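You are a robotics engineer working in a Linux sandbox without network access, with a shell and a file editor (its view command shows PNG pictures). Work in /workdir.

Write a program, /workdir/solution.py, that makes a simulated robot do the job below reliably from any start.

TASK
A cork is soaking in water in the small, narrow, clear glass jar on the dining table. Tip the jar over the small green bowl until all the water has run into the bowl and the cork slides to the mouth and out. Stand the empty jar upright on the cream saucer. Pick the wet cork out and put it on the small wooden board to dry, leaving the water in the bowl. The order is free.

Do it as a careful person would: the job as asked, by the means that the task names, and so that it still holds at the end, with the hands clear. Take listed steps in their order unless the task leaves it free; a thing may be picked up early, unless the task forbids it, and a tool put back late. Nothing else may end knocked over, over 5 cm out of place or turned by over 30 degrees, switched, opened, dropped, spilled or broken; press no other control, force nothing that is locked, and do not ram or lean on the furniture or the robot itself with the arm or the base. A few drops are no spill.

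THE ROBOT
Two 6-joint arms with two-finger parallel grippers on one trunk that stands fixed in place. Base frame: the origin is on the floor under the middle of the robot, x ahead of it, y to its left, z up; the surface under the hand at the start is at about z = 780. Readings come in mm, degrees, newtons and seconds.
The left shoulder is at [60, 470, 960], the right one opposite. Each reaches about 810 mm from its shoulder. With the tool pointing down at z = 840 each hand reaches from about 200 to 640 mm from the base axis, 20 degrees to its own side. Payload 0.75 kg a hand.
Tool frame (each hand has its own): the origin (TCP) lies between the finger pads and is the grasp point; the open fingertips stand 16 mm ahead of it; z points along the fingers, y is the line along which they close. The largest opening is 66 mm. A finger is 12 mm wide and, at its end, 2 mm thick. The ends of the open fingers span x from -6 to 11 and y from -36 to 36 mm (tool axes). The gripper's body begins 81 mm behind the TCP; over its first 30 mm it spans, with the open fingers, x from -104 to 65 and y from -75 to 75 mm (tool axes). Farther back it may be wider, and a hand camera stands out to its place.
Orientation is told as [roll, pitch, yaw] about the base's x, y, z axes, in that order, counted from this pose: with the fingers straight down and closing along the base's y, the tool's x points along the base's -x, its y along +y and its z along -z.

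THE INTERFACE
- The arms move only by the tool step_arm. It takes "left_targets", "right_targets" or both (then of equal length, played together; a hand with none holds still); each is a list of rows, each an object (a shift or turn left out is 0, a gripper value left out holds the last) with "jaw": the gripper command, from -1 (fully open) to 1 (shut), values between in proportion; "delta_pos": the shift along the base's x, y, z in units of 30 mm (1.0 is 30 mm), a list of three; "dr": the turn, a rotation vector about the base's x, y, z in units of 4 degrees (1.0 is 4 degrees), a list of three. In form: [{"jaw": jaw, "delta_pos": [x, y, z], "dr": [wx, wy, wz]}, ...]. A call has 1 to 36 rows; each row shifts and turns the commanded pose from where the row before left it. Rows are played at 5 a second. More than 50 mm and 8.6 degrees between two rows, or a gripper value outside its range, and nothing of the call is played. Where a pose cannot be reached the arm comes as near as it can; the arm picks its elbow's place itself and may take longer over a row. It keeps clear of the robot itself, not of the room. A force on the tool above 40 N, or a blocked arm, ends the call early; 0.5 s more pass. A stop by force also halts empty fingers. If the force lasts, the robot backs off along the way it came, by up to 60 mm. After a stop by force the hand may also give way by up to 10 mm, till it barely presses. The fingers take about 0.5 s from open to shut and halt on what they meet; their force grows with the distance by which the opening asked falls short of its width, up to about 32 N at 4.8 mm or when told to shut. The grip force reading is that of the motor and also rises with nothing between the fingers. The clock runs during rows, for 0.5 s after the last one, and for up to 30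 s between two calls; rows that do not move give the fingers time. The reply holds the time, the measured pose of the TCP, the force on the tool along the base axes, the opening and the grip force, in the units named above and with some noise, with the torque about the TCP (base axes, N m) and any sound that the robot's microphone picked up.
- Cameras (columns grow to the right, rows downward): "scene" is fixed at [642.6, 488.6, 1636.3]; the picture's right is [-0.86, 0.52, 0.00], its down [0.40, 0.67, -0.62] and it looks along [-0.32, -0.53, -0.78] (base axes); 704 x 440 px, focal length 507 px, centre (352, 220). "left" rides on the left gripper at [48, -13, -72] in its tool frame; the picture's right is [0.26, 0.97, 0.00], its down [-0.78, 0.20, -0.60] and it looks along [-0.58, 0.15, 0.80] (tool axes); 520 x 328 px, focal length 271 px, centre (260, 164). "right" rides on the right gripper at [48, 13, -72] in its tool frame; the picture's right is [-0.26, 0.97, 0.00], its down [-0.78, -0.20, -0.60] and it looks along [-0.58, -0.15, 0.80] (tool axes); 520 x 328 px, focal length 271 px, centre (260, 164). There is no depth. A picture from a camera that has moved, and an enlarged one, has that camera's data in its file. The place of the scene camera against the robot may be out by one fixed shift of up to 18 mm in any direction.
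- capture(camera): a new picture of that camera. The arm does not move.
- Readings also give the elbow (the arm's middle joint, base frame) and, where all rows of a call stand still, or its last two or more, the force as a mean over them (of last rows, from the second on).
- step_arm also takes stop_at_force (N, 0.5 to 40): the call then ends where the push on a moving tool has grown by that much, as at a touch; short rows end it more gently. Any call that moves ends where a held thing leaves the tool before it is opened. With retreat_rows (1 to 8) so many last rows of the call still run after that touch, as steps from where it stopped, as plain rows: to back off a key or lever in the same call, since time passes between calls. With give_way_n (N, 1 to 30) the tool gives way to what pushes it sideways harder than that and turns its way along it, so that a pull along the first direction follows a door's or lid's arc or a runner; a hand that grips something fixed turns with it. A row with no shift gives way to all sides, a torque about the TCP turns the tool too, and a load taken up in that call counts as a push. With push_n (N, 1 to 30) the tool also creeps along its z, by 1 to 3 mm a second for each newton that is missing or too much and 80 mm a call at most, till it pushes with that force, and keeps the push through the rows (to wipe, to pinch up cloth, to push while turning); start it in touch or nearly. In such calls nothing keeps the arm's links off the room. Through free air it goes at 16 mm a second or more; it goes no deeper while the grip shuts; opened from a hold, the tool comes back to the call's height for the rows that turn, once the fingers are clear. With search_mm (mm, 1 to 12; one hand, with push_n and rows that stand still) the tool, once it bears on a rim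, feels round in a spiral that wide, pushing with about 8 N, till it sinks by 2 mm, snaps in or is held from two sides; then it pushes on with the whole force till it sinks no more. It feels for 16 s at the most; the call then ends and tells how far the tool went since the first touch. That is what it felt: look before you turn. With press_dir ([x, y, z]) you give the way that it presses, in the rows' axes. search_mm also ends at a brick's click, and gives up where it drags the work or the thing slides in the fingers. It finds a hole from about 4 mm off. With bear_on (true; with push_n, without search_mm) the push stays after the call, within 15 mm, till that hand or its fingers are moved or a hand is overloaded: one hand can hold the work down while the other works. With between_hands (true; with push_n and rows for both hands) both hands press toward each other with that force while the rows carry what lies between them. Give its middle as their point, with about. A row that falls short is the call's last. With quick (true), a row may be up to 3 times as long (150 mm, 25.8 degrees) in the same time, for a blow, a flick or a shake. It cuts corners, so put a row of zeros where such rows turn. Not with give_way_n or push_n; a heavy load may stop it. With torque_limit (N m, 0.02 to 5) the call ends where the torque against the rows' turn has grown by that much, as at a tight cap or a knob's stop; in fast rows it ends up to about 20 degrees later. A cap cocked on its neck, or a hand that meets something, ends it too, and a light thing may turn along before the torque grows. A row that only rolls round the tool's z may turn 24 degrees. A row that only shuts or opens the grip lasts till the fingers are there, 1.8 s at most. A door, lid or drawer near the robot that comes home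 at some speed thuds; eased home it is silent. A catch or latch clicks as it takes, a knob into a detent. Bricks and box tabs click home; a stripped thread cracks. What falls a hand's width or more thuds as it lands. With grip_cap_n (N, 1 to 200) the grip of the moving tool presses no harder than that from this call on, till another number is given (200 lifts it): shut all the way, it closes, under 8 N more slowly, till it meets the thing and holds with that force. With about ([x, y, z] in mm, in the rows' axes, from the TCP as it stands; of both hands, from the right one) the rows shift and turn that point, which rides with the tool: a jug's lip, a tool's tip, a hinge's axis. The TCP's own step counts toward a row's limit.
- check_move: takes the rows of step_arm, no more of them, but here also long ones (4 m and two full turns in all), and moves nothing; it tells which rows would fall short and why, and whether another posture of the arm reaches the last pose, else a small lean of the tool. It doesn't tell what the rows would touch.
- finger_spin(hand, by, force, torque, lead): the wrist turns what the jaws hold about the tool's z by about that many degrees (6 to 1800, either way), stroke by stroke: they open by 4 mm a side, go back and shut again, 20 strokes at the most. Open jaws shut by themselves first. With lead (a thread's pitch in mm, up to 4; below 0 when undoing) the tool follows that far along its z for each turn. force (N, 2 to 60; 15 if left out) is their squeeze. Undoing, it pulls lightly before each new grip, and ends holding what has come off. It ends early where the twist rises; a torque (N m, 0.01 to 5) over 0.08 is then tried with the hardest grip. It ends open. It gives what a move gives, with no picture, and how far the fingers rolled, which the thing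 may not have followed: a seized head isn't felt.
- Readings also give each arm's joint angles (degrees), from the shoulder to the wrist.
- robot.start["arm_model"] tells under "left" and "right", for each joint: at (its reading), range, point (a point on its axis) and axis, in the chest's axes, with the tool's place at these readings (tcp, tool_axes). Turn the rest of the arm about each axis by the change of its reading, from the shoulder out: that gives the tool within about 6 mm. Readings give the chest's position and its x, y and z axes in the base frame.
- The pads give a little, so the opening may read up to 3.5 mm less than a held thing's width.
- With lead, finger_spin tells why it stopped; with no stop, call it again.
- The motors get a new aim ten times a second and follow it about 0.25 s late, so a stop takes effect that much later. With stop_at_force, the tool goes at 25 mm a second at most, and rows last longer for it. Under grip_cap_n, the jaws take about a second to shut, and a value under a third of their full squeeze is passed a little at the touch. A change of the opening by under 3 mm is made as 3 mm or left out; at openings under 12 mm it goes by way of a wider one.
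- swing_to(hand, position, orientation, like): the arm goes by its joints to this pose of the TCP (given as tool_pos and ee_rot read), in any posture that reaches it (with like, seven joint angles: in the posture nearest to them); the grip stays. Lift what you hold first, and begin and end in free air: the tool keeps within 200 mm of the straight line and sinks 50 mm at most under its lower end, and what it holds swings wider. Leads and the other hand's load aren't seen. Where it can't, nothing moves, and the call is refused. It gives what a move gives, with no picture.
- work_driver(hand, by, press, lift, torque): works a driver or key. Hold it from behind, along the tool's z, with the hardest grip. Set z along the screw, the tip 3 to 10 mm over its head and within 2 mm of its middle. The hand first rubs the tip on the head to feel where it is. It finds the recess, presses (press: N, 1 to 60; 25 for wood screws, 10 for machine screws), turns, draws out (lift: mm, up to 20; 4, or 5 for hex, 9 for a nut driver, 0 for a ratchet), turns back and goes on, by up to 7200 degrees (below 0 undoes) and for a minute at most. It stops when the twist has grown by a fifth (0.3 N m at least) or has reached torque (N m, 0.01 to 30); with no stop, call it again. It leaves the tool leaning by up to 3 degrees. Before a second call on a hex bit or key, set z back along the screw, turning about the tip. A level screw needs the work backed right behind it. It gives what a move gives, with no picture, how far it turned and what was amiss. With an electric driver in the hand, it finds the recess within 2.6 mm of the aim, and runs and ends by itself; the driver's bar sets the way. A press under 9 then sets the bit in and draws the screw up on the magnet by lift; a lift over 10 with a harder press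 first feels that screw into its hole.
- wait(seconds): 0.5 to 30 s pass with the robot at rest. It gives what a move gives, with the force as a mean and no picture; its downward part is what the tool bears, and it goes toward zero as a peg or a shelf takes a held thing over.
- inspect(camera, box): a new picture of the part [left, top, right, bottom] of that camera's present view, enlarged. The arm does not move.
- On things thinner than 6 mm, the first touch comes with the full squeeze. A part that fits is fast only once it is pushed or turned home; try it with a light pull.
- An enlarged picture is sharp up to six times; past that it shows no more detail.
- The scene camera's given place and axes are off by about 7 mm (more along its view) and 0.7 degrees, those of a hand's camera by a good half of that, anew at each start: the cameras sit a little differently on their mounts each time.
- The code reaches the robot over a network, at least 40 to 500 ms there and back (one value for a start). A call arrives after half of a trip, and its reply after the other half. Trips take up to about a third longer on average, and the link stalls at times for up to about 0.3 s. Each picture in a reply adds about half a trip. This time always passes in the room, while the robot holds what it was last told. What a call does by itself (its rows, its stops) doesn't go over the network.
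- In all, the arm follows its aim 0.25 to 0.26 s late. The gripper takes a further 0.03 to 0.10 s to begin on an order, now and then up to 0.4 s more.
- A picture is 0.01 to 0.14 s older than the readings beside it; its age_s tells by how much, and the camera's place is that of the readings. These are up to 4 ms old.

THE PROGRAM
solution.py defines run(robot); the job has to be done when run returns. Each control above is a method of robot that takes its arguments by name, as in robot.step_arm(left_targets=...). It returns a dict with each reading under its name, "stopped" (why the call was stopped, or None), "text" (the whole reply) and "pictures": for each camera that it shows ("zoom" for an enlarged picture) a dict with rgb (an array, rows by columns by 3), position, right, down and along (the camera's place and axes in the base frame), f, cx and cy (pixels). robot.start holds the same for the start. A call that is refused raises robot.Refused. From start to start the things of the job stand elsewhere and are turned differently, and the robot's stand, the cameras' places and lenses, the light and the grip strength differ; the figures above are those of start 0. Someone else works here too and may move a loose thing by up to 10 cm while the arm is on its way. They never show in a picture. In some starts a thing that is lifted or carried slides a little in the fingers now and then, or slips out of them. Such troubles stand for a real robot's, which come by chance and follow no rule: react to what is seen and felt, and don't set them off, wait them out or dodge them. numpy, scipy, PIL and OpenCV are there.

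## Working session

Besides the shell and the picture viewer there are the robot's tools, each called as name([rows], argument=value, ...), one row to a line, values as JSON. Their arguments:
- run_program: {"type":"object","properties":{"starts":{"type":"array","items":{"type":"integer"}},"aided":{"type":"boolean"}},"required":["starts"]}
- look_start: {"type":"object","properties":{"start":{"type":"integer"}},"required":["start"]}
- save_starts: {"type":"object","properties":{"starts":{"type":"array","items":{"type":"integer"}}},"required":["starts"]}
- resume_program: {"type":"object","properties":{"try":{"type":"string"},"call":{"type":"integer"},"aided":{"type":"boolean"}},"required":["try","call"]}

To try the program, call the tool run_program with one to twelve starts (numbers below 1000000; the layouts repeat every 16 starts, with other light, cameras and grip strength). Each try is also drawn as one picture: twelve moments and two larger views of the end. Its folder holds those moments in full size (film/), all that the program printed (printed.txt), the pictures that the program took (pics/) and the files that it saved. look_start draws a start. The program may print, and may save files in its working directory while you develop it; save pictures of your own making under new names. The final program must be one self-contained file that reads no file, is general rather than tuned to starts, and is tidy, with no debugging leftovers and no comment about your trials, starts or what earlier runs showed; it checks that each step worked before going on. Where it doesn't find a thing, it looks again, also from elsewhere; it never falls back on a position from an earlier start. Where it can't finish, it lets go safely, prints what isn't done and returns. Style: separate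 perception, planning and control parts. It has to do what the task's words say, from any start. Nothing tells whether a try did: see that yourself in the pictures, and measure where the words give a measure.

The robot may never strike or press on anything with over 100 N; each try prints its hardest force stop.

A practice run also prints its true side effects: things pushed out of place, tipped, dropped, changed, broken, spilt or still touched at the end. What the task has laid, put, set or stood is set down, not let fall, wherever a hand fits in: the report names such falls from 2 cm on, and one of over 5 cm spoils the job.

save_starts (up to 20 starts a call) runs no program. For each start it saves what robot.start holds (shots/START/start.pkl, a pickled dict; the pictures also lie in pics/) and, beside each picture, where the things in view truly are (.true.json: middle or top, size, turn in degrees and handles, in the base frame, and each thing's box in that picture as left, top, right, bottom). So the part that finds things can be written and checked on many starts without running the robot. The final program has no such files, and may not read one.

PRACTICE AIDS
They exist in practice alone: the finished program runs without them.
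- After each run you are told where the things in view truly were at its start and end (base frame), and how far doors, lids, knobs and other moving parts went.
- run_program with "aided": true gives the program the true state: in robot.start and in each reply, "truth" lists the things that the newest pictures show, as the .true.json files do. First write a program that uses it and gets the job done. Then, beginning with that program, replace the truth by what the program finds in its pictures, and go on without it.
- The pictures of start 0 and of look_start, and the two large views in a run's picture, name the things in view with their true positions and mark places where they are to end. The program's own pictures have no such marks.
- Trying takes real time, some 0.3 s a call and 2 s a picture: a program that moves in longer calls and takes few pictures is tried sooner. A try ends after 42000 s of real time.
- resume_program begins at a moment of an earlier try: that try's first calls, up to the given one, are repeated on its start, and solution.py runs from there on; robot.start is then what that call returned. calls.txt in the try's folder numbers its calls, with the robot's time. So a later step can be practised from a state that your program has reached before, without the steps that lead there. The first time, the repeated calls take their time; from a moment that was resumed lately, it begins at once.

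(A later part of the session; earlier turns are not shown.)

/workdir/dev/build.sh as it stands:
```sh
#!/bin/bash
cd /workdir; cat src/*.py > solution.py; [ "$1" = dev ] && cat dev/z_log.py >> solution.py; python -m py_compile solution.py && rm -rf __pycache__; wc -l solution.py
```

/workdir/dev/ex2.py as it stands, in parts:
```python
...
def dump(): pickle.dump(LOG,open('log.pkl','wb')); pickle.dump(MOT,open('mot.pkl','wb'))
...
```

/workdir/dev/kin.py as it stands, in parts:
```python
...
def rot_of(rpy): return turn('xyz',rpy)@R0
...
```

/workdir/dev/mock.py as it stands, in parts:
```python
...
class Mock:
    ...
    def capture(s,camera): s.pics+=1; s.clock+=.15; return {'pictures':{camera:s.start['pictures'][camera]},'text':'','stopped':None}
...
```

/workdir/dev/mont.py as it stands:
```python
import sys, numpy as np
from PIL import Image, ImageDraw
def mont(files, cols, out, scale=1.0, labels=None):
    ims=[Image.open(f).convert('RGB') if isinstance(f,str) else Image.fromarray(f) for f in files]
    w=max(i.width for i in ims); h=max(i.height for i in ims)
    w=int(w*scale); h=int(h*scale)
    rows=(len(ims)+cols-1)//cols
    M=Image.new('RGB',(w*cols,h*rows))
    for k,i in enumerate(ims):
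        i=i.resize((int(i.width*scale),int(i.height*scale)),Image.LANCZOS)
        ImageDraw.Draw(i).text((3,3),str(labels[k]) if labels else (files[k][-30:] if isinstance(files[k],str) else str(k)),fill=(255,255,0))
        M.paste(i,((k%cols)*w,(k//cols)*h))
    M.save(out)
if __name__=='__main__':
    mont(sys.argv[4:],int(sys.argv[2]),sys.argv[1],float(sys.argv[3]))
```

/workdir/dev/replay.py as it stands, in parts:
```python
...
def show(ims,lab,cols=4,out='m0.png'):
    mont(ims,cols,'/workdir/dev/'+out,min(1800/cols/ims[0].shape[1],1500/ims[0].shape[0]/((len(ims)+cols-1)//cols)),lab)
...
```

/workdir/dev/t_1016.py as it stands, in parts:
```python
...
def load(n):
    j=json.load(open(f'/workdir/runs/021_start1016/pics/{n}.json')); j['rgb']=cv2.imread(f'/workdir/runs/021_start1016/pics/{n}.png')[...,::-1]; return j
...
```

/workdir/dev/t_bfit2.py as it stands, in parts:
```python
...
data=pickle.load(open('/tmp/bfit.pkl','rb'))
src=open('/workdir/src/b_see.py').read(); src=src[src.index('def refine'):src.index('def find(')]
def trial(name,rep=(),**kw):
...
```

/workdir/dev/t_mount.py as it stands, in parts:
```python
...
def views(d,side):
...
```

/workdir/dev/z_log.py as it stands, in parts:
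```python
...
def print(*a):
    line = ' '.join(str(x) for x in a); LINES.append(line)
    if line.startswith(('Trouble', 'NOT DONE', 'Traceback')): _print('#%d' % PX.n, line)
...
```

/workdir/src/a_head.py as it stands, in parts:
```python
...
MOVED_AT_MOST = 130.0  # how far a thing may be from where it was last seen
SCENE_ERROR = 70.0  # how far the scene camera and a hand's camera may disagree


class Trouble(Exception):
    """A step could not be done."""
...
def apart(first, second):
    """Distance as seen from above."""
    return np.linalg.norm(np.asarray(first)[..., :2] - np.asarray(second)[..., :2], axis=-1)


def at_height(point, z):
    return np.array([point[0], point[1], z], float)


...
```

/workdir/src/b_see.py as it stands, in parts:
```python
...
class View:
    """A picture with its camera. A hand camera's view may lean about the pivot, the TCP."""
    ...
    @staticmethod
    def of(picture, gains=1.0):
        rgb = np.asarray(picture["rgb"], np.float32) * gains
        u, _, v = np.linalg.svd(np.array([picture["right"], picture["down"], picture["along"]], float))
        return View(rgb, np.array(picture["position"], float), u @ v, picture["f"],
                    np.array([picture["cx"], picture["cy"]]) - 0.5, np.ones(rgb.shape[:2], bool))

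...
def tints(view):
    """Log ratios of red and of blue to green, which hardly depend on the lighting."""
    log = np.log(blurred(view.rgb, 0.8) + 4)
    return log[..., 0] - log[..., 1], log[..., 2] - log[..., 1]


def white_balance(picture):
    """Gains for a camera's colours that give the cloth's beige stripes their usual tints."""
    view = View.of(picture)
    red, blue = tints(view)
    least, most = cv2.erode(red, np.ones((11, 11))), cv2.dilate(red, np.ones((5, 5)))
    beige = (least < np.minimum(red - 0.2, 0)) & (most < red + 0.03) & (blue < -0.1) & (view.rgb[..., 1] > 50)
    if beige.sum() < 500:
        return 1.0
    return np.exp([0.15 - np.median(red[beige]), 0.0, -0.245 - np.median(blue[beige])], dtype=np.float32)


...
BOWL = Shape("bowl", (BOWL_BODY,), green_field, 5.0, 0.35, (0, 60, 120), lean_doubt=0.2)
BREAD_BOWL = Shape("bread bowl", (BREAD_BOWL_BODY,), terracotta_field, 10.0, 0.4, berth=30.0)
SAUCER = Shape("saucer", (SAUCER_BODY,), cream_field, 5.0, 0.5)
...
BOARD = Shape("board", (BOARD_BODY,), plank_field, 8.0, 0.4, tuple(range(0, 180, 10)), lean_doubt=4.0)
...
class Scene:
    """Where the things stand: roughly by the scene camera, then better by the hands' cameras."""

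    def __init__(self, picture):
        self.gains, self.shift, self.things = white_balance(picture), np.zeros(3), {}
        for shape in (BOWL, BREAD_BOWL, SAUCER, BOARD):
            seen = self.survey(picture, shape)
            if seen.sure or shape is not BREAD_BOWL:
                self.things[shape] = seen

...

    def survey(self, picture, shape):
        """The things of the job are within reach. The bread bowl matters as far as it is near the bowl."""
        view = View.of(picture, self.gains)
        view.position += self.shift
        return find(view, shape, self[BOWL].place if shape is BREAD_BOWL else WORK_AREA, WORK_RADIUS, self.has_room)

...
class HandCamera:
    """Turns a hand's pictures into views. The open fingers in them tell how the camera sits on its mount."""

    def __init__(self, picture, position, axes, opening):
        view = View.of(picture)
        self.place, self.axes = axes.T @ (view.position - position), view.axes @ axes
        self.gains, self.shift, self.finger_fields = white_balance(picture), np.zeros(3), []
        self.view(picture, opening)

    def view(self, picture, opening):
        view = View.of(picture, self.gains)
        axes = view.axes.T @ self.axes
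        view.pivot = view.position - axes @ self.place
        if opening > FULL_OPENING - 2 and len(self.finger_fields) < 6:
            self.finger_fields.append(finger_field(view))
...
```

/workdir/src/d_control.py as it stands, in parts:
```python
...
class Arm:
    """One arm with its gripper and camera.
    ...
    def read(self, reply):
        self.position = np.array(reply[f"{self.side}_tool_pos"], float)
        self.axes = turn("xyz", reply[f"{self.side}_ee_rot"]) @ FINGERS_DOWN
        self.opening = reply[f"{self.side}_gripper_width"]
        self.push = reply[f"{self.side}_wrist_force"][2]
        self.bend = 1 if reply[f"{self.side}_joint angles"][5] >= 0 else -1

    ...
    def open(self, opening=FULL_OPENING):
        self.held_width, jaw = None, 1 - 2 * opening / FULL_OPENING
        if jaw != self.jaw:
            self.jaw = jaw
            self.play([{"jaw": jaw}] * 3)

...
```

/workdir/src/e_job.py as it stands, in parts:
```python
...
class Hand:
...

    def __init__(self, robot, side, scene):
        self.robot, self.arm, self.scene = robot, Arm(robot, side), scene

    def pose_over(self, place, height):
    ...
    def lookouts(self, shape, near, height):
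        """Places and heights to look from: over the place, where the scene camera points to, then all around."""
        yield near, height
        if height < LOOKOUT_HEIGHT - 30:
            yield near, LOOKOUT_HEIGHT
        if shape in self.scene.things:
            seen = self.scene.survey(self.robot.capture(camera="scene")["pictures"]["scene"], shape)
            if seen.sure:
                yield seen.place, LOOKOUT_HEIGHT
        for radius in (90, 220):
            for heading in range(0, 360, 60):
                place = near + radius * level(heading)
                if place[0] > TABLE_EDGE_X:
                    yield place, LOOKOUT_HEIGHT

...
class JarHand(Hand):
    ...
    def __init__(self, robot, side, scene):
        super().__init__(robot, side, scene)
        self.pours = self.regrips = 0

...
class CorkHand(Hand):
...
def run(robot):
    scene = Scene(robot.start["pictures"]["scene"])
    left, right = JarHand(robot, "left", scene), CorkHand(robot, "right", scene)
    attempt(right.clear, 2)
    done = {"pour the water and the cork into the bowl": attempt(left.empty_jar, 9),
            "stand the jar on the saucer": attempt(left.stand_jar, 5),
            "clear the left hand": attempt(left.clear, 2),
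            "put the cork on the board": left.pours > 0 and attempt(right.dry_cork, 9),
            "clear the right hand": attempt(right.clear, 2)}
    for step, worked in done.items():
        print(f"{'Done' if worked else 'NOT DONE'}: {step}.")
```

```bash
cd /workdir/dev && python - <<'EOF'
from common import *
np.set_printoptions(precision=3)
def wb(picture):
    view = View.of(picture)
    red, blue = tints(view)
    least, most = cv2.erode(red, np.ones((11, 11))), cv2.dilate(red, np.ones((5, 5)))
    beige = (least < np.minimum(red - 0.2, 0)) & (most < red + 0.03) & (blue < -0.1) & (view.rgb[..., 1] > 50)
    return beige.sum(), white_balance(picture)
for d in ('010_start19','011_start202','015_start207','020_start451','020_start450','020_start457'):
    st=pickle.load(open(f'/workdir/runs/{d}/log.pkl','rb'))[0][1]; print(d,'start',*wb(st['pictures']['left']))
    for f in sorted(glob.glob(f'/workdir/runs/{d}/pics/*_left.png'))[:6]:
        j=json.load(open(f[:-3]+'json')); j['rgb']=cv2.imread(f)[...,::-1]; print('    ',f[-12:],*wb(j))
st=pickle.load(open(f'/workdir/shots/2047/start.pkl','rb')); print(wb(st['pictures']['left']))
c=[]
for n in sorted(int(x) for x in os.listdir('/workdir/shots')):
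    st=pickle.load(open(f'/workdir/shots/{n}/start.pkl','rb')); c.append([wb(st['pictures'][k])[0] for k in ('left','right','scene')])
print(np.sort(c,axis=0)[:6].T)
EOF
```

```text
010_start19 start 465 1.0
     000_left.png 465 1.0
     006_left.png 10940 [0.978 1.    1.029]
     008_left.png 20305 [0.994 1.    1.013]
     011_left.png 21899 [0.989 1.    1.021]
     013_left.png 18725 [0.987 1.    1.023]
     019_left.png 14724 [0.991 1.    1.021]
011_start202 start 670 [1.017 1.    0.954]
     000_left.png 670 [1.017 1.    0.954]
     005_left.png 11193 [0.97  1.    1.055]
     008_left.png 16544 [0.968 1.    1.054]
     011_left.png 18143 [0.964 1.    1.059]
     013_left.png 17180 [0.961 1.    1.063]
     020_left.png 8631 [0.976 1.    1.056]
015_start207 start 552 [0.909 1.    0.995]
     000_left.png 552 [0.909 1.    0.995]
     006_left.png 12286 [1.011 1.    1.03 ]
     008_left.png 19668 [1.013 1.    1.023]
     011_left.png 21481 [1.01  1.    1.025]
     013_left.png 18562 [1.009 1.    1.026]
     019_left.png 10164 [1.024 1.    1.017]
020_start451 start 769 [1.023 1.    0.965]
     000_left.png 769 [1.023 1.    0.965]
     005_left.png 12668 [0.998 1.    1.011]
     008_left.png 20626 [1.004 1.    1.003]
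     011_left.png 21274 [1.001 1.    1.008]
     013_left.png 18731 [1.001 1.    1.008]
     018_left.png 14873 [1.009 1.    1.007]
020_start450 start 10911 [1.057 1.    0.932]
     000_left.png 10911 [1.057 1.    0.932]
     005_left.png 15377 [1.015 1.    0.973]
     008_left.png 22647 [1.038 1.    0.949]
     011_left.png 22820 [1.034 1.    0.956]
     013_left.png 20444 [1.033 1.    0.959]
     019_left.png 14890 [1.033 1.    0.958]
020_start457 start 10572 [1.033 1.    0.975]
     000_left.png 10572 [1.033 1.    0.975]
     006_left.png 13266 [0.964 1.    1.044]
     009_left.png 18670 [1.028 1.    0.983]
     011_left.png 16734 [1.03  1.    0.982]
     013_left.png 14330 [1.03  1.    0.989]
     019_left.png 11063 [1.041 1.    0.996]
(np.int64(748), array([0.95 , 1.   , 0.979], dtype=float32))
[[ 748 3187 4475 4965 5610 5916]
 [5057 5089 5502 6011 6023 6176]
 [2766 3809 6590 6629 6776 7100]]
```

```bash
cd /workdir && cp -r src dev/src_021 && python - <<'EOF'
import re
def sub(path,a,b):
    s=open(path).read(); assert s.count(a)==1,(path,a); open(path,'w').write(s.replace(a,b))
sub('src/a_head.py','''SCENE_ERROR = 70.0  # how far the scene camera and a hand's camera may disagree
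''','''SCENE_ERROR = 70.0  # how far the scene camera and a hand's camera may disagree
PLAIN_SCORE = 0.6  # an outline that matches worse may be a patch of bare, shiny table
NEUTRAL_GAINS = np.ones(3, np.float32)
''')
sub('src/b_see.py','def of(picture, gains=1.0):','def of(picture, gains=NEUTRAL_GAINS):')
sub('src/b_see.py','''    """Gains for a camera's colours that give the cloth's beige stripes their usual tints."""''',
'''    """Gains for a camera's colours that give the cloth's beige stripes their usual tints, if enough of them show."""''')
sub('src/b_see.py','''    if beige.sum() < 500:
        return 1.0''','''    if beige.sum() < 2000:
        return NEUTRAL_GAINS''')
sub('src/b_see.py','''    def __init__(self, picture):
        self.gains, self.shift, self.things = white_balance(picture), np.zeros(3), {}
        for shape in (BOWL, BREAD_BOWL, SAUCER, BOARD):
            seen = self.survey(picture, shape)
            if seen.sure or shape is not BREAD_BOWL:
''','''    def __init__(self, picture, hand_views):
        """What the scene camera shows only faintly is confirmed or corrected by the hands' first views."""
        self.gains, self.shift, self.things = white_balance(picture), np.zeros(3), {}
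        for shape in (BOWL, SAUCER, BOARD, BREAD_BOWL):
            seen = self.survey(self.view(picture), shape)
            if seen.score < PLAIN_SCORE:
                best = max(seen, *(self.survey(view, shape) for view in hand_views), key=lambda other: other.score)
                seen = replace(seen, score=best.score) if apart(best.place, seen.place) < MOVED_AT_MOST else best
            if seen.sure or shape is not BREAD_BOWL:
''')
sub('src/b_see.py','''    def survey(self, picture, shape):
        """The things of the job are within reach. The bread bowl matters as far as it is near the bowl."""
        view = View.of(picture, self.gains)
        view.position += self.shift
        return''','''    def view(self, picture):
        view = View.of(picture, self.gains)
        return replace(view, position=view.position + self.shift)

    def survey(self, view, shape):
        """The things of the job are within reach. The bread bowl matters as far as it is near the bowl."""
        return''')
sub('src/b_see.py','''    def __init__(self, picture, position, axes, opening):
        view = View.of(picture)
        self.place, self.axes = axes.T @ (view.position - position), view.axes @ axes
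        self.gains, self.shift, self.finger_fields = white_balance(picture), np.zeros(3), []
        self.view(picture, opening)

    def view(self, picture, opening):
        view = View.of(picture, self.gains)
''','''    def __init__(self, picture, position, axes, opening):
        view = View.of(picture)
        self.place, self.axes = axes.T @ (view.position - position), view.axes @ axes
        self.gains, self.shift, self.finger_fields = NEUTRAL_GAINS, np.zeros(3), []
        self.first_view = self.view(picture, opening)

    def view(self, picture, opening):
        if self.gains is NEUTRAL_GAINS:
            self.gains = white_balance(picture)
        view = View.of(picture, self.gains)
''')
sub('src/e_job.py','''    def __init__(self, robot, side, scene):
        self.robot, self.arm, self.scene = robot, Arm(robot, side), scene
''','''    def __init__(self, arm, scene):
        self.arm, self.scene = arm, scene
''')
sub('src/e_job.py','''            seen = self.scene.survey(self.robot.capture(camera="scene")["pictures"]["scene"], shape)
''','''            picture = self.arm.robot.capture(camera="scene")["pictures"]["scene"]
            seen = self.scene.survey(self.scene.view(picture), shape)
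''')
s=open('src/e_job.py').read()
s=s.replace('''    def __init__(self, robot, side, scene):
        super().__init__(robot, side, scene)
''','''    def __init__(self, arm, scene):
        super().__init__(arm, scene)
''')
open('src/e_job.py','w').write(s)
sub('src/e_job.py','''    scene = Scene(robot.start["pictures"]["scene"])
    left, right = JarHand(robot, "left", scene), CorkHand(robot, "right", scene)
''','''    arms = Arm(robot, "left"), Arm(robot, "right")
    scene = Scene(robot.start["pictures"]["scene"], [arm.camera.first_view for arm in arms])
    left, right = JarHand(arms[0], scene), CorkHand(arms[1], scene)
''')
EOF
cd dev && cat > t_scene3.py <<'EOF'
from common import *
from multiprocessing import Pool
def starts():
    have=set()
    for n in sorted(int(x) for x in os.listdir('/workdir/shots')): have.add(n); yield n
    for d in sorted(os.listdir('/workdir/runs'))[::-1]:
        n=int(d.split('start')[1])
        if n not in have and int(d[:3])>=10 and os.path.exists(f'/workdir/runs/{d}/log.pkl'): have.add(n); yield d
def one(n):
    if isinstance(n,str): st=pickle.load(open(f'/workdir/runs/{n}/log.pkl','rb'))[0][1]; TT=st.get('truth')
    else: st=pickle.load(open(f'/workdir/shots/{n}/start.pkl','rb')); TT=json.load(open(f'/workdir/shots/{n}/pics/000_scene.true.json'))['things']
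    if not TT: return None
    T={t['name']:at_height(t['centre'],781) for t in TT}; T['bread']=T['saucer']+[334,-254,0]; t=time.process_time()
    cams=[HandCamera(st['pictures'][k],np.array(st[k+'_tool_pos']),gt.rot_of(st[k+'_ee_rot']),66) for k in('left','right')]
    sc=Scene(st['pictures']['scene'],[c.first_view for c in cams]); t=time.process_time()-t
    row=[[*(sc[sh].place-T[k])[:2],sc[sh].score] if sh in sc.things else [999,999,0] for sh,k in((BOWL,'bowl'),(SAUCER,'saucer'),(BOARD,'wooden board'),(BREAD_BOWL,'bread'))]
    return n,np.array(row),t
if __name__=='__main__':
    R=[r for r in Pool(2).map(one,list(starts()),4) if r]; pickle.dump(R,open('/tmp/sc3.pkl','wb')); A=np.array([r[1] for r in R]); np.set_printoptions(precision=2); print(len(R),'time',np.percentile([r[2] for r in R],[50,90,100]))
    for k,nm in enumerate(['bowl','saucer','board','bread']):
        ab=np.linalg.norm(A[:,k,:2],axis=1); rel=np.linalg.norm(A[:,k,:2]-A[:,0,:2],axis=1)
        print(nm,'abs',np.sort(ab)[-4:].round(),'rel',[(R[i][0],int(rel[i])) for i in np.argsort(rel)[-8:]],'scores',np.sort(A[:,k,2])[:5])
EOF
time python t_scene3.py
```

```text
269 time [2.49 4.68 6.01]
bowl abs [46. 47. 54. 67.] rel [('010_start25', 0), ('010_start24', 0), ('010_start23', 0), ('010_start22', 0), ('010_start20', 0), ('010_start19', 0), ('010_start18', 0), ('010_start17', 0)] scores [0.6  0.61 0.61 0.61 0.61]
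saucer abs [57. 61. 64. 75.] rel [('010_start26', 12), (358, 13), (14, 13), (129, 13), (328, 15), (137, 15), ('018_start441', 20), (1016, 20)] scores [0.74 0.77 0.8  0.84 0.89]
board abs [45. 47. 60. 63.] rel [('015_start411', 10), (301, 11), (2046, 11), ('011_start200', 11), (2045, 12), (2020, 13), ('011_start211', 19), (1016, 28)] scores [0.6  0.6  0.6  0.6  0.61]
bread abs [63. 67. 81. 87.] rel [(342, 18), ('018_start437', 19), (2021, 19), (2048, 19), (326, 21), (2039, 62), (2016, 64), (352, 75)] scores [0.61 0.62 0.62 0.64 0.65]
real	6m45.325s
user	12m37.506s
sys	0m22.476s
```

```bash
cd /workdir && dev/build.sh dev && cd dev && python mock.py 2>&1 | tail -20; cd .. && dev/build.sh && awk 'length>120' solution.py; python -m pyflakes solution.py 2>&1 | head; ls runs/021_start1008 runs/021_start1008/film; cat runs/021_start1008/printed.txt
```

```text
1246 solution.py
0 clock 124 calls 64 pics 22
1 clock 123 calls 62 pics 22
2 clock 126 calls 63 pics 22
3 clock 129 calls 64 pics 22
4 clock 127 calls 64 pics 22
5 clock 124 calls 63 pics 22
6 clock 121 calls 62 pics 22
7 clock 126 calls 64 pics 22
8 clock 131 calls 64 pics 22
9 clock 130 calls 63 pics 22
10 clock 125 calls 65 pics 22
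11 clock 122 calls 61 pics 22
12 clock 127 calls 63 pics 22
13 clock 133 calls 66 pics 22
14 clock 125 calls 63 pics 22
15 clock 125 calls 65 pics 22
1184 solution.py
python3.13: No module named pyflakes
runs/021_start1008:
calls.txt
film
film.png
pics
printed.txt
solution.py

runs/021_start1008/film:
00_0s.png
01_11s.png
02_24s.png
03_41s.png
04_56s.png
05_67s.png
06_85s.png
07_101s.png
08_113s.png
09_129s.png
10_145s.png
11_155s.png
Done: pour the water and the cork into the bowl.
Done: stand the jar on the saucer.
Done: clear the left hand.
Done: put the cork on the board.
Done: clear the right hand.
```

run_program(starts=[1032,2035,2047,1020,1021,1022,1023,1024,1025,1026,1027,1028])

```text
start 1032: the program ran to its end; ended at 136 s after 85 calls; force stops 0; side effects: none; picture: runs/027_start1032/film.png
truly, at the start (base frame, mm): glass jar middle [470.0, 70.0, 828.0], turned -90.0 degrees; bowl middle [555.0, -90.0, 812.0], turned -13.0 degrees; saucer middle [470.0, 230.0, 789.0], turned -90.0 degrees; wooden board middle [470.0, -280.0, 791.0], turned -90.0 degrees
truly, at the end (base frame, mm): glass jar middle [469.0, 232.0, 833.0], turned -76.0 degrees; bowl middle [554.0, -90.0, 811.0], turned -11.0 degrees; saucer middle [471.0, 230.0, 789.0], turned -90.0 degrees; cork middle [474.0, -280.0, 813.0], turned 98.0 degrees; wooden board middle [470.0, -283.0, 791.0], turned -90.0 degrees
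Done: pour the water and the cork into the bowl.
Done: stand the jar on the saucer.
Done: clear the left hand.
Done: put the cork on the board.
Done: clear the right hand.

start 2035: the program ran to its end; ended at 170 s after 82 calls; force stops 0; side effects: none; picture: runs/027_start2035/film.png
truly, at the start (base frame, mm): glass jar middle [470.0, 120.0, 828.0], turned -90.0 degrees; bowl middle [396.0, -33.0, 812.0], turned 0.0 degrees; saucer middle [470.0, 280.0, 789.0], turned -90.0 degrees; cork middle [470.0, 120.0, 811.0], turned -91.0 degrees; wooden board middle [470.0, -230.0, 791.0], turned -90.0 degrees
truly, at the end (base frame, mm): glass jar middle [480.0, 281.0, 833.0], turned -75.0 degrees; bowl middle [396.0, -33.0, 811.0], turned 0.0 degrees; saucer middle [471.0, 280.0, 789.0], turned -90.0 degrees; cork middle [465.0, -231.0, 813.0], turned 140.0 degrees; wooden board middle [471.0, -230.0, 791.0], turned -90.0 degrees
Done: pour the water and the cork into the bowl.
Done: stand the jar on the saucer.
Done: clear the left hand.
Done: put the cork on the board.
Done: clear the right hand.

start 2047: the program ran to its end; ended at 162 s after 103 calls; force stops 0; side effects: none; picture: runs/027_start2047/film.png
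truly, at the start (base frame, mm): glass jar middle [520.0, 20.0, 828.0], turned -90.0 degrees; bowl middle [446.0, -130.0, 811.0], turned -119.0 degrees; saucer middle [520.0, 180.0, 789.0], turned -90.0 degrees; wooden board middle [520.0, -330.0, 791.0], turned -90.0 degrees
truly, at the end (base frame, mm): glass jar middle [520.0, 182.0, 833.0], turned -26.0 degrees; bowl middle [446.0, -130.0, 811.0], turned -119.0 degrees; saucer middle [520.0, 180.0, 789.0], turned -90.0 degrees; cork middle [523.0, -329.0, 812.0], turned -72.0 degrees; wooden board middle [520.0, -330.0, 791.0], turned -90.0 degrees
Trouble: the left hand lost its hold.
Done: pour the water and the cork into the bowl.
Done: stand the jar on the saucer.
Done: clear the left hand.
Done: put the cork on the board.
Done: clear the right hand.

start 1020: the program ran to its end; ended at 212 s after 116 calls; force stops 11, the hardest at 40 N; side effects: none; picture: runs/027_start1020/film.png
truly, at the start (base frame, mm): glass jar middle [470.0, 20.0, 828.0], turned -90.0 degrees; bowl middle [514.0, -120.0, 812.0], turned 63.0 degrees; saucer middle [470.0, 180.0, 789.0], turned -90.0 degrees; wooden board middle [470.0, -330.0, 791.0], turned -90.0 degrees
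truly, at the end (base frame, mm): glass jar middle [459.0, 174.0, 833.0], turned -81.0 degrees; bowl middle [514.0, -120.0, 811.0], turned 63.0 degrees; saucer middle [471.0, 180.0, 789.0], turned -90.0 degrees; cork middle [479.0, -346.0, 813.0], turned 103.0 degrees; wooden board middle [470.0, -330.0, 791.0], turned -90.0 degrees
Trouble: the left arm is blocked.
Trouble: the left arm is blocked.
Trouble: the left arm is blocked.
Done: pour the water and the cork into the bowl.
Done: stand the jar on the saucer.
Done: clear the left hand.
Done: put the cork on the board.
Done: clear the right hand.

start 1021: the program ran to its end; ended at 154 s after 87 calls; force stops 0; side effects: none; picture: runs/027_start1021/film.png
truly, at the start (base frame, mm): glass jar middle [470.0, 20.0, 828.0], turned -90.0 degrees; bowl middle [367.0, -140.0, 812.0], turned 160.0 degrees; saucer middle [470.0, 180.0, 789.0], turned -90.0 degrees; cork middle [470.0, 20.0, 812.0], turned -91.0 degrees; wooden board middle [470.0, -330.0, 791.0], turned -90.0 degrees
truly, at the end (base frame, mm): glass jar middle [469.0, 184.0, 833.0], turned -78.0 degrees; bowl middle [367.0, -140.0, 811.0], turned 160.0 degrees; saucer middle [470.0, 180.0, 789.0], turned -90.0 degrees; cork middle [466.0, -332.0, 813.0], turned 119.0 degrees; wooden board middle [470.0, -330.0, 791.0], turned -90.0 degrees
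Trouble: the left arm cannot swing there (it found no way there; nothing moved).
Done: pour the water and the cork into the bowl.
Done: stand the jar on the saucer.
Done: clear the left hand.
Done: put the cork on the board.
Done: clear the right hand.

start 1022: the program ran to its end; ended at 162 s after 84 calls; force stops 0; side effects: none; picture: runs/027_start1022/film.png
truly, at the start (base frame, mm): glass jar middle [470.0, 20.0, 828.0], turned -90.0 degrees; bowl middle [404.0, -142.0, 811.0], turned 74.0 degrees; saucer middle [470.0, 180.0, 789.0], turned -90.0 degrees; wooden board middle [470.0, -330.0, 791.0], turned -90.0 degrees
truly, at the end (base frame, mm): glass jar middle [484.0, 184.0, 833.0], turned -82.0 degrees; bowl middle [404.0, -142.0, 811.0], turned 74.0 degrees; saucer middle [470.0, 180.0, 789.0], turned -90.0 degrees; cork middle [471.0, -331.0, 813.0], turned 2.0 degrees; wooden board middle [470.0, -330.0, 791.0], turned -90.0 degrees
Done: pour the water and the cork into the bowl.
Done: stand the jar on the saucer.
Done: clear the left hand.
Done: put the cork on the board.
Done: clear the right hand.

start 1023: the program ran to its end; ended at 136 s after 86 calls; force stops 0; side effects: none; picture: runs/027_start1023/film.png
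truly, at the start (base frame, mm): glass jar middle [520.0, 20.0, 828.0], turned -90.0 degrees; bowl middle [446.0, -130.0, 811.0], turned -119.0 degrees; saucer middle [520.0, 180.0, 789.0], turned -90.0 degrees; wooden board middle [520.0, -330.0, 791.0], turned -90.0 degrees
truly, at the end (base frame, mm): glass jar middle [519.0, 181.0, 833.0], turned -79.0 degrees; bowl middle [446.0, -130.0, 811.0], turned -119.0 degrees; saucer middle [521.0, 180.0, 789.0], turned -90.0 degrees; cork middle [523.0, -327.0, 813.0], turned -91.0 degrees; wooden board middle [520.0, -330.0, 791.0], turned -90.0 degrees
Done: pour the water and the cork into the bowl.
Done: stand the jar on the saucer.
Done: clear the left hand.
Done: put the cork on the board.
Done: clear the right hand.

start 1024: the program ran to its end; ended at 188 s after 105 calls; force stops 0; side effects: none; picture: runs/027_start1024/film.png
truly, at the start (base frame, mm): glass jar middle [470.0, 70.0, 828.0], turned -90.0 degrees; bowl middle [402.0, -70.0, 811.0], turned -136.0 degrees; saucer middle [470.0, 230.0, 789.0], turned -90.0 degrees; wooden board middle [470.0, -280.0, 791.0], turned -90.0 degrees
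truly, at the end (base frame, mm): glass jar middle [473.0, 230.0, 833.0], turned -80.0 degrees; bowl middle [402.0, -70.0, 811.0], turned -136.0 degrees; saucer middle [470.0, 229.0, 789.0], turned -90.0 degrees; cork middle [461.0, -285.0, 813.0], turned -159.0 degrees; wooden board middle [470.0, -280.0, 791.0], turned -90.0 degrees
Trouble: the jar slid in the fingers.
Done: pour the water and the cork into the bowl.
Done: stand the jar on the saucer.
Done: clear the left hand.
Done: put the cork on the board.
Done: clear the right hand.

start 1025: the program ran to its end; ended at 180 s after 104 calls; force stops 0; side effects: none; picture: runs/027_start1025/film.png
truly, at the start (base frame, mm): glass jar middle [420.0, 120.0, 828.0], turned -90.0 degrees; bowl middle [418.0, -43.0, 812.0], turned -122.0 degrees; saucer middle [420.0, 280.0, 789.0], turned -90.0 degrees; cork middle [420.0, 120.0, 811.0], turned -93.0 degrees; wooden board middle [420.0, -230.0, 791.0], turned -90.0 degrees
truly, at the end (base frame, mm): glass jar middle [425.0, 281.0, 833.0], turned -77.0 degrees; bowl middle [418.0, -43.0, 811.0], turned -122.0 degrees; saucer middle [418.0, 281.0, 789.0], turned -90.0 degrees; cork middle [418.0, -232.0, 812.0], turned 131.0 degrees; wooden board middle [420.0, -230.0, 791.0], turned -90.0 degrees
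Trouble: the jar slid in the fingers.
Done: pour the water and the cork into the bowl.
Done: stand the jar on the saucer.
Done: clear the left hand.
Done: put the cork on the board.
Done: clear the right hand.

start 1026: the program ran to its end; ended at 155 s after 86 calls; force stops 0; side effects: none; picture: runs/027_start1026/film.png
truly, at the start (base frame, mm): glass jar middle [470.0, 120.0, 828.0], turned -90.0 degrees; bowl middle [434.0, -22.0, 812.0], turned -152.0 degrees; saucer middle [470.0, 280.0, 789.0], turned -90.0 degrees; wooden board middle [470.0, -230.0, 791.0], turned -90.0 degrees
truly, at the end (base frame, mm): glass jar middle [467.0, 283.0, 833.0], turned -75.0 degrees; bowl middle [431.0, -24.0, 811.0], turned -150.0 degrees; saucer middle [471.0, 279.0, 789.0], turned -91.0 degrees; cork middle [459.0, -230.0, 813.0], turned -83.0 degrees; wooden board middle [469.0, -230.0, 791.0], turned -90.0 degrees
Done: pour the water and the cork into the bowl.
Done: stand the jar on the saucer.
Done: clear the left hand.
Done: put the cork on the board.
Done: clear the right hand.

start 1027: the program ran to its end; ended at 151 s after 87 calls; force stops 0; side effects: none; picture: runs/027_start1027/film.png
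truly, at the start (base frame, mm): glass jar middle [470.0, 120.0, 828.0], turned -90.0 degrees; bowl middle [396.0, -33.0, 812.0], turned 0.0 degrees; saucer middle [470.0, 280.0, 789.0], turned -90.0 degrees; wooden board middle [470.0, -230.0, 791.0], turned -90.0 degrees
truly, at the end (base frame, mm): glass jar middle [473.0, 285.0, 833.0], turned -75.0 degrees; bowl middle [396.0, -33.0, 811.0], turned 0.0 degrees; saucer middle [471.0, 279.0, 789.0], turned -89.0 degrees; cork middle [477.0, -212.0, 813.0], turned 151.0 degrees; wooden board middle [470.0, -230.0, 791.0], turned -90.0 degrees
Done: pour the water and the cork into the bowl.
Done: stand the jar on the saucer.
Done: clear the left hand.
Done: put the cork on the board.
Done: clear the right hand.

start 1028: the program ran to its end; ended at 240 s after 171 calls; force stops 0; side effects: glass jar tipped; picture: runs/027_start1028/film.png
truly, at the start (base frame, mm): glass jar middle [420.0, 70.0, 828.0], turned -90.0 degrees; bowl middle [401.0, -67.0, 812.0], turned 80.0 degrees; saucer middle [420.0, 230.0, 789.0], turned -90.0 degrees; wooden board middle [420.0, -280.0, 791.0], turned -90.0 degrees
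truly, at the end (base frame, mm): glass jar middle [403.0, 236.0, 816.0], turned -108.0 degrees; bowl middle [401.0, -70.0, 811.0], turned 75.0 degrees; saucer middle [422.0, 229.0, 789.0], turned -90.0 degrees; cork middle [425.0, -282.0, 813.0], turned -176.0 degrees; wooden board middle [419.0, -280.0, 791.0], turned -90.0 degrees
Trouble: the jar is not seen standing in the middle of the saucer.
Trouble: the jar could not be kept in sight.
Trouble: the jar could not be kept in sight.
Trouble: the jar could not be kept in sight.
Trouble: the jar could not be kept in sight.
Done: pour the water and the cork into the bowl.
NOT DONE: stand the jar on the saucer.
Done: clear the left hand.
Done: put the cork on the board.
Done: clear the right hand.
```

View /workdir/runs/027_start1028/film.png

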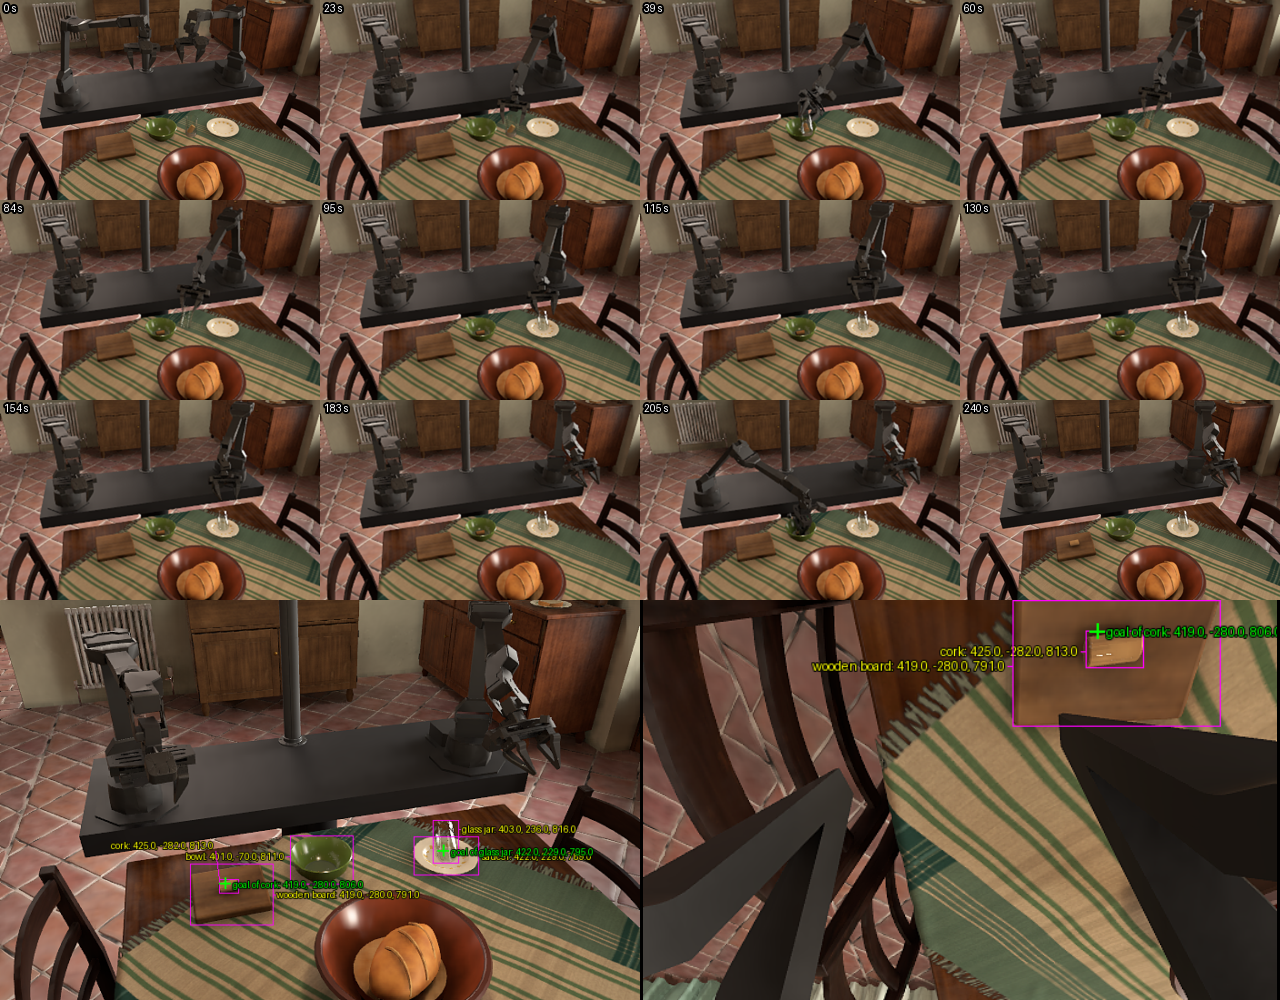

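```bash
cd /workdir && cp solution.py dev/solution_027.py; head -80 runs/027_start1028/calls.txt | cut -c1-220; ls runs/027_start1028/pics | grep png | tr '\n' ' '
```

```text
1 9.4 s step_arm
2 12.8 s swing_to
3 13.8 s step_arm
4 13.9 s capture
5 16.2 s step_arm
6 16.2 s capture
7 18.4 s step_arm
8 18.5 s capture
9 20.3 s step_arm
10 20.4 s capture
11 23.2 s step_arm
12 24.6 s step_arm
13 25.8 s step_arm
14 25.9 s capture
15 28.4 s step_arm
16 28.4 s capture
17 30.9 s step_arm
18 38.7 s step_arm
19 45.4 s step_arm
20 53.2 s step_arm
21 54.0 s step_arm
22 57.0 s step_arm
23 57.0 s capture
24 57.2 s capture
25 60.2 s step_arm
26 60.2 s capture
27 69.0 s step_arm
28 75.8 s step_arm
29 83.6 s step_arm
30 84.3 s step_arm
31 87.3 s step_arm
32 87.4 s capture
33 87.6 s capture
34 87.7 s capture
35 88.8 s step_arm
36 88.9 s capture
37 90.4 s step_arm
38 91.5 s step_arm
39 92.7 s step_arm
40 93.7 s step_arm
41 95.0 s step_arm
42 96.8 s step_arm
43 98.2 s step_arm
44 98.3 s capture
45 99.9 s step_arm
46 101.5 s step_arm
47 101.5 s capture
48 103.5 s step_arm
49 103.6 s capture
50 105.1 s step_arm
51 106.3 s step_arm
52 106.4 s capture
53 108.3 s step_arm
54 108.4 s capture
55 109.9 s step_arm
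56 110.0 s capture
57 112.1 s step_arm
58 113.3 s step_arm
59 113.4 s capture
60 115.4 s step_arm
61 115.5 s capture
62 117.0 s step_arm
63 118.2 s step_arm
64 118.2 s capture
65 120.2 s step_arm
66 120.3 s capture
67 121.9 s step_arm
68 123.0 s step_arm
69 123.1 s capture
70 125.0 s step_arm
71 125.1 s capture
72 126.8 s step_arm
73 127.9 s step_arm
74 128.0 s capture
75 130.0 s step_arm
76 130.0 s capture
77 131.6 s step_arm
78 132.8 s step_arm
79 132.8 s capture
80 134.9 s step_arm
000_left.png 000_right.png 000_scene.png 005_left.png 008_left.png 010_left.png 012_left.png 017_left.png 020_left.png 030_left.png 031_left.png 034_left.png 043_left.png 044_left.png 045_left.png 048_left.png 057_left.png 061_left.png 063_left.png 066_left.png 069_left.png 071_left.png 074_left.png 077_left.png 080_left.png 082_left.png 086_left.png 088_left.png 091_left.png 094_left.png 097_left.png 099_left.png 103_left.png 105_left.png 108_left.png 110_left.png 114_left.png 116_left.png 119_left.png 122_left.png 125_left.png 127_left.png 130_left.png 133_left.png 136_left.png 138_left.png 141_left.png 144_left.png 147_left.png 149_left.png 154_right.png 155_right.png 157_right.png 159_right.png 160_right.png 163_right.png 166_right.png 175_right.png 179_right.png 196_right.png 197_right.png 
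```

```bash
cd /workdir/dev && python - <<'EOF'
from common import *
d='/workdir/runs/027_start1028/'
N=['012','017','020','030','031','034','043','044','045','048','057','061']
ims=[cv2.imread(d+f'pics/{n}_left.png')[...,::-1].copy() for n in N]
mont(ims,3,'m0.png',1.1,N)
EOF
ls /workdir/runs/027_start1028/film
```

```text
00_0s.png
01_23s.png
02_39s.png
03_60s.png
04_84s.png
05_95s.png
06_115s.png
07_130s.png
08_154s.png
09_183s.png
10_205s.png
11_240s.png
```

View /workdir/dev/m0.png

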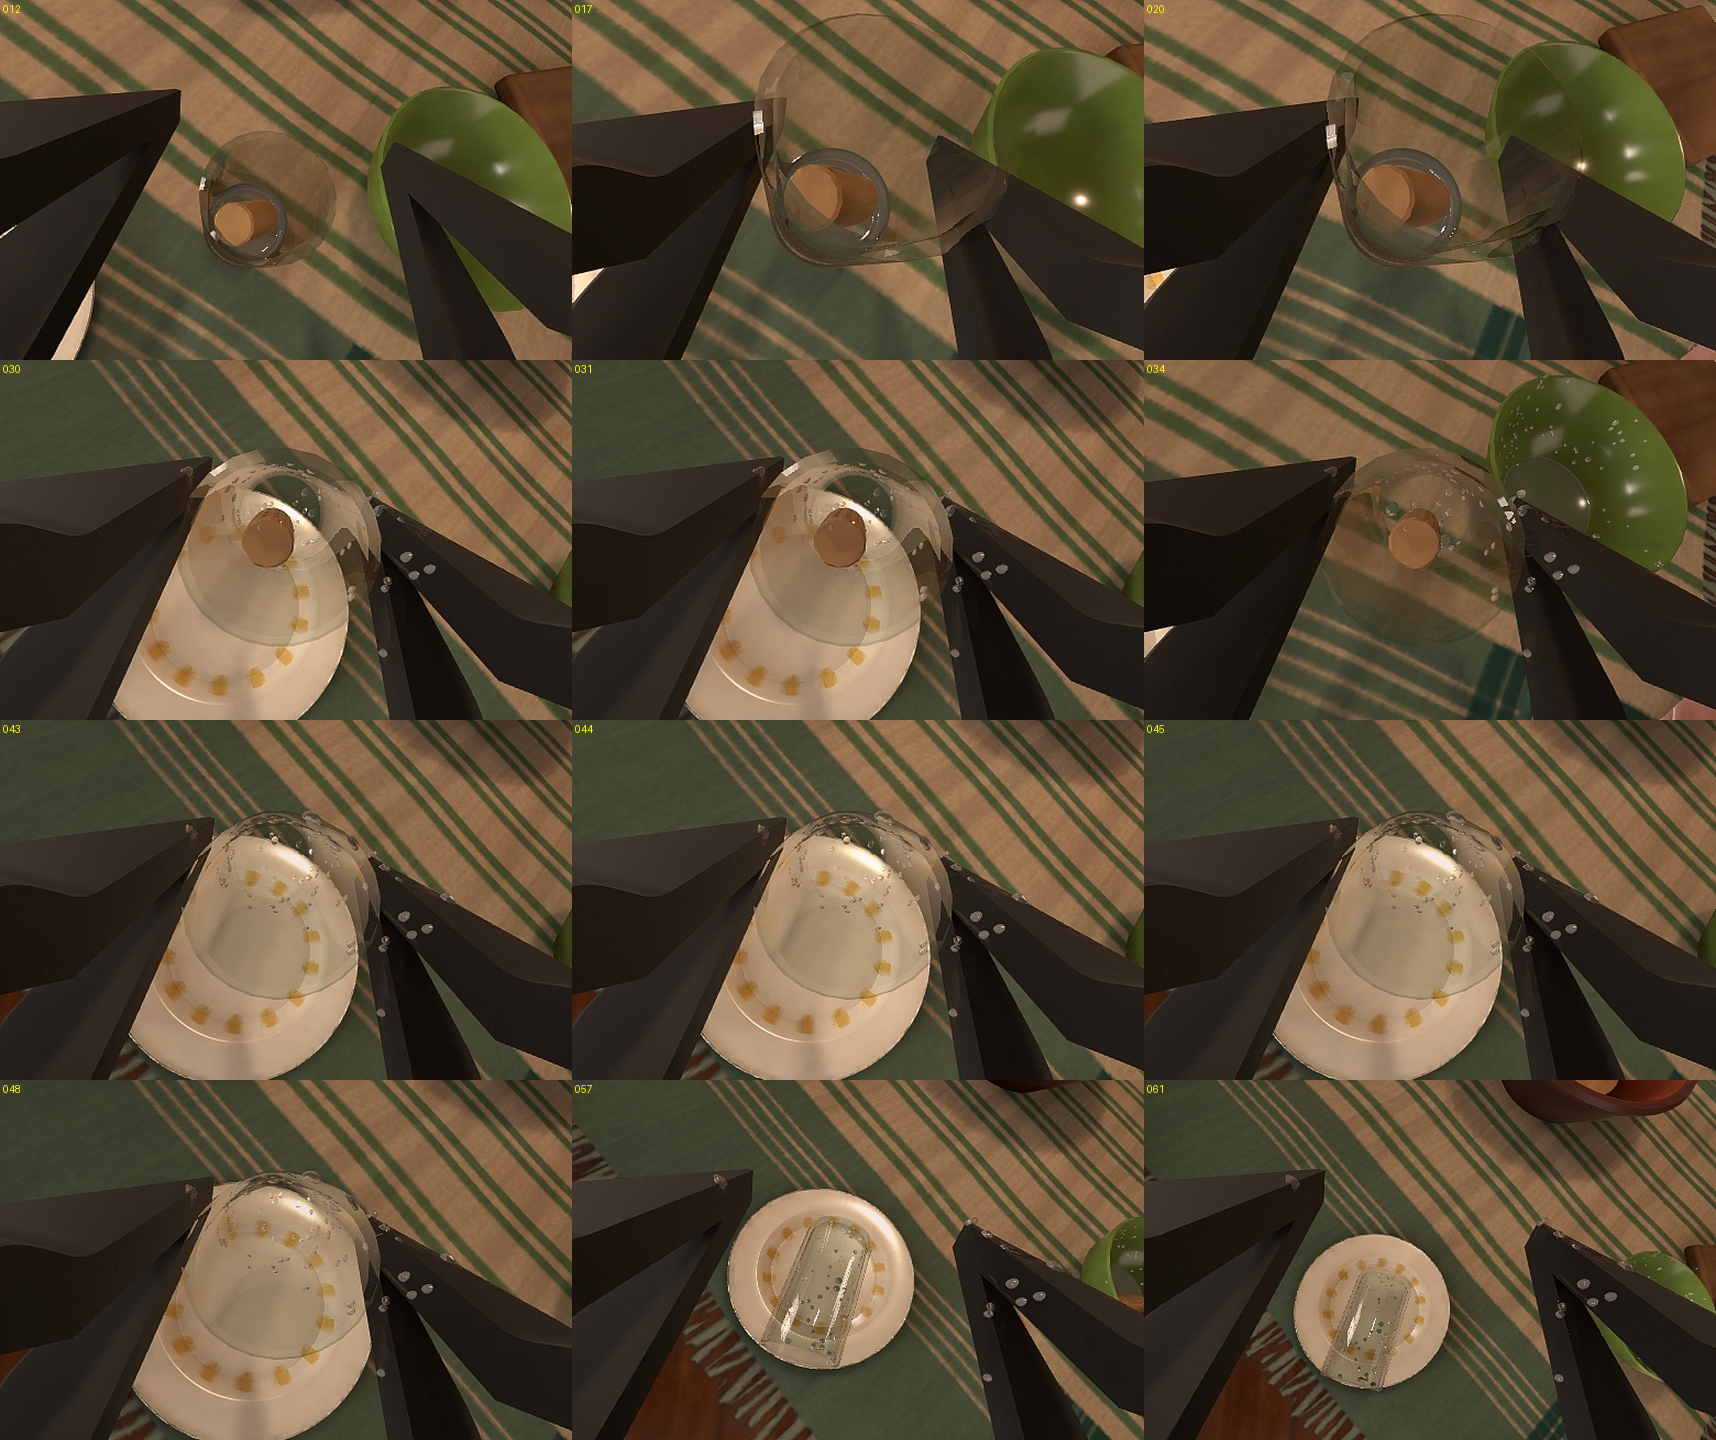

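```bash
cd /workdir && dev/build.sh dev
```

```text
1246 solution.py
```

run_program(starts=[1028,1020], aided=true)

```text
start 1028: the program ran to its end; ended at 155 s after 101 calls; force stops 0; side effects: none; picture: runs/028_start1028/film.png
truly, at the start (base frame, mm): glass jar middle [420.0, 70.0, 828.0], turned -90.0 degrees; bowl middle [401.0, -67.0, 812.0], turned 80.0 degrees; saucer middle [420.0, 230.0, 789.0], turned -90.0 degrees; wooden board middle [420.0, -280.0, 791.0], turned -90.0 degrees
truly, at the end (base frame, mm): glass jar middle [420.0, 236.0, 833.0], turned -82.0 degrees; bowl middle [401.0, -67.0, 811.0], turned 80.0 degrees; saucer middle [420.0, 230.0, 789.0], turned -90.0 degrees; cork middle [420.0, -272.0, 813.0], turned 60.0 degrees; wooden board middle [421.0, -279.0, 791.0], turned -90.0 degrees
#18 Trouble: the left hand lost its hold.

start 1020: the program ran to its end; ended at 257 s after 150 calls; force stops 15, the hardest at 40 N; side effects: none; picture: runs/028_start1020/film.png
truly, at the start (base frame, mm): glass jar middle [470.0, 20.0, 828.0], turned -90.0 degrees; bowl middle [514.0, -120.0, 812.0], turned 63.0 degrees; saucer middle [470.0, 180.0, 789.0], turned -90.0 degrees; wooden board middle [470.0, -330.0, 791.0], turned -90.0 degrees
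truly, at the end (base frame, mm): glass jar middle [462.0, 175.0, 833.0], turned -79.0 degrees; bowl middle [510.0, -123.0, 811.0], turned 66.0 degrees; saucer middle [471.0, 179.0, 789.0], turned -90.0 degrees; cork middle [457.0, -319.0, 813.0], turned 43.0 degrees; wooden board middle [469.0, -331.0, 791.0], turned -90.0 degrees
#30 Trouble: the left arm is blocked.
#36 Trouble: the left arm is blocked.
#42 Trouble: the left arm is blocked.
#48 Trouble: the left arm is blocked.
#54 Trouble: the left arm is blocked.
#101 Trouble: the cork moved from between the fingers.
```

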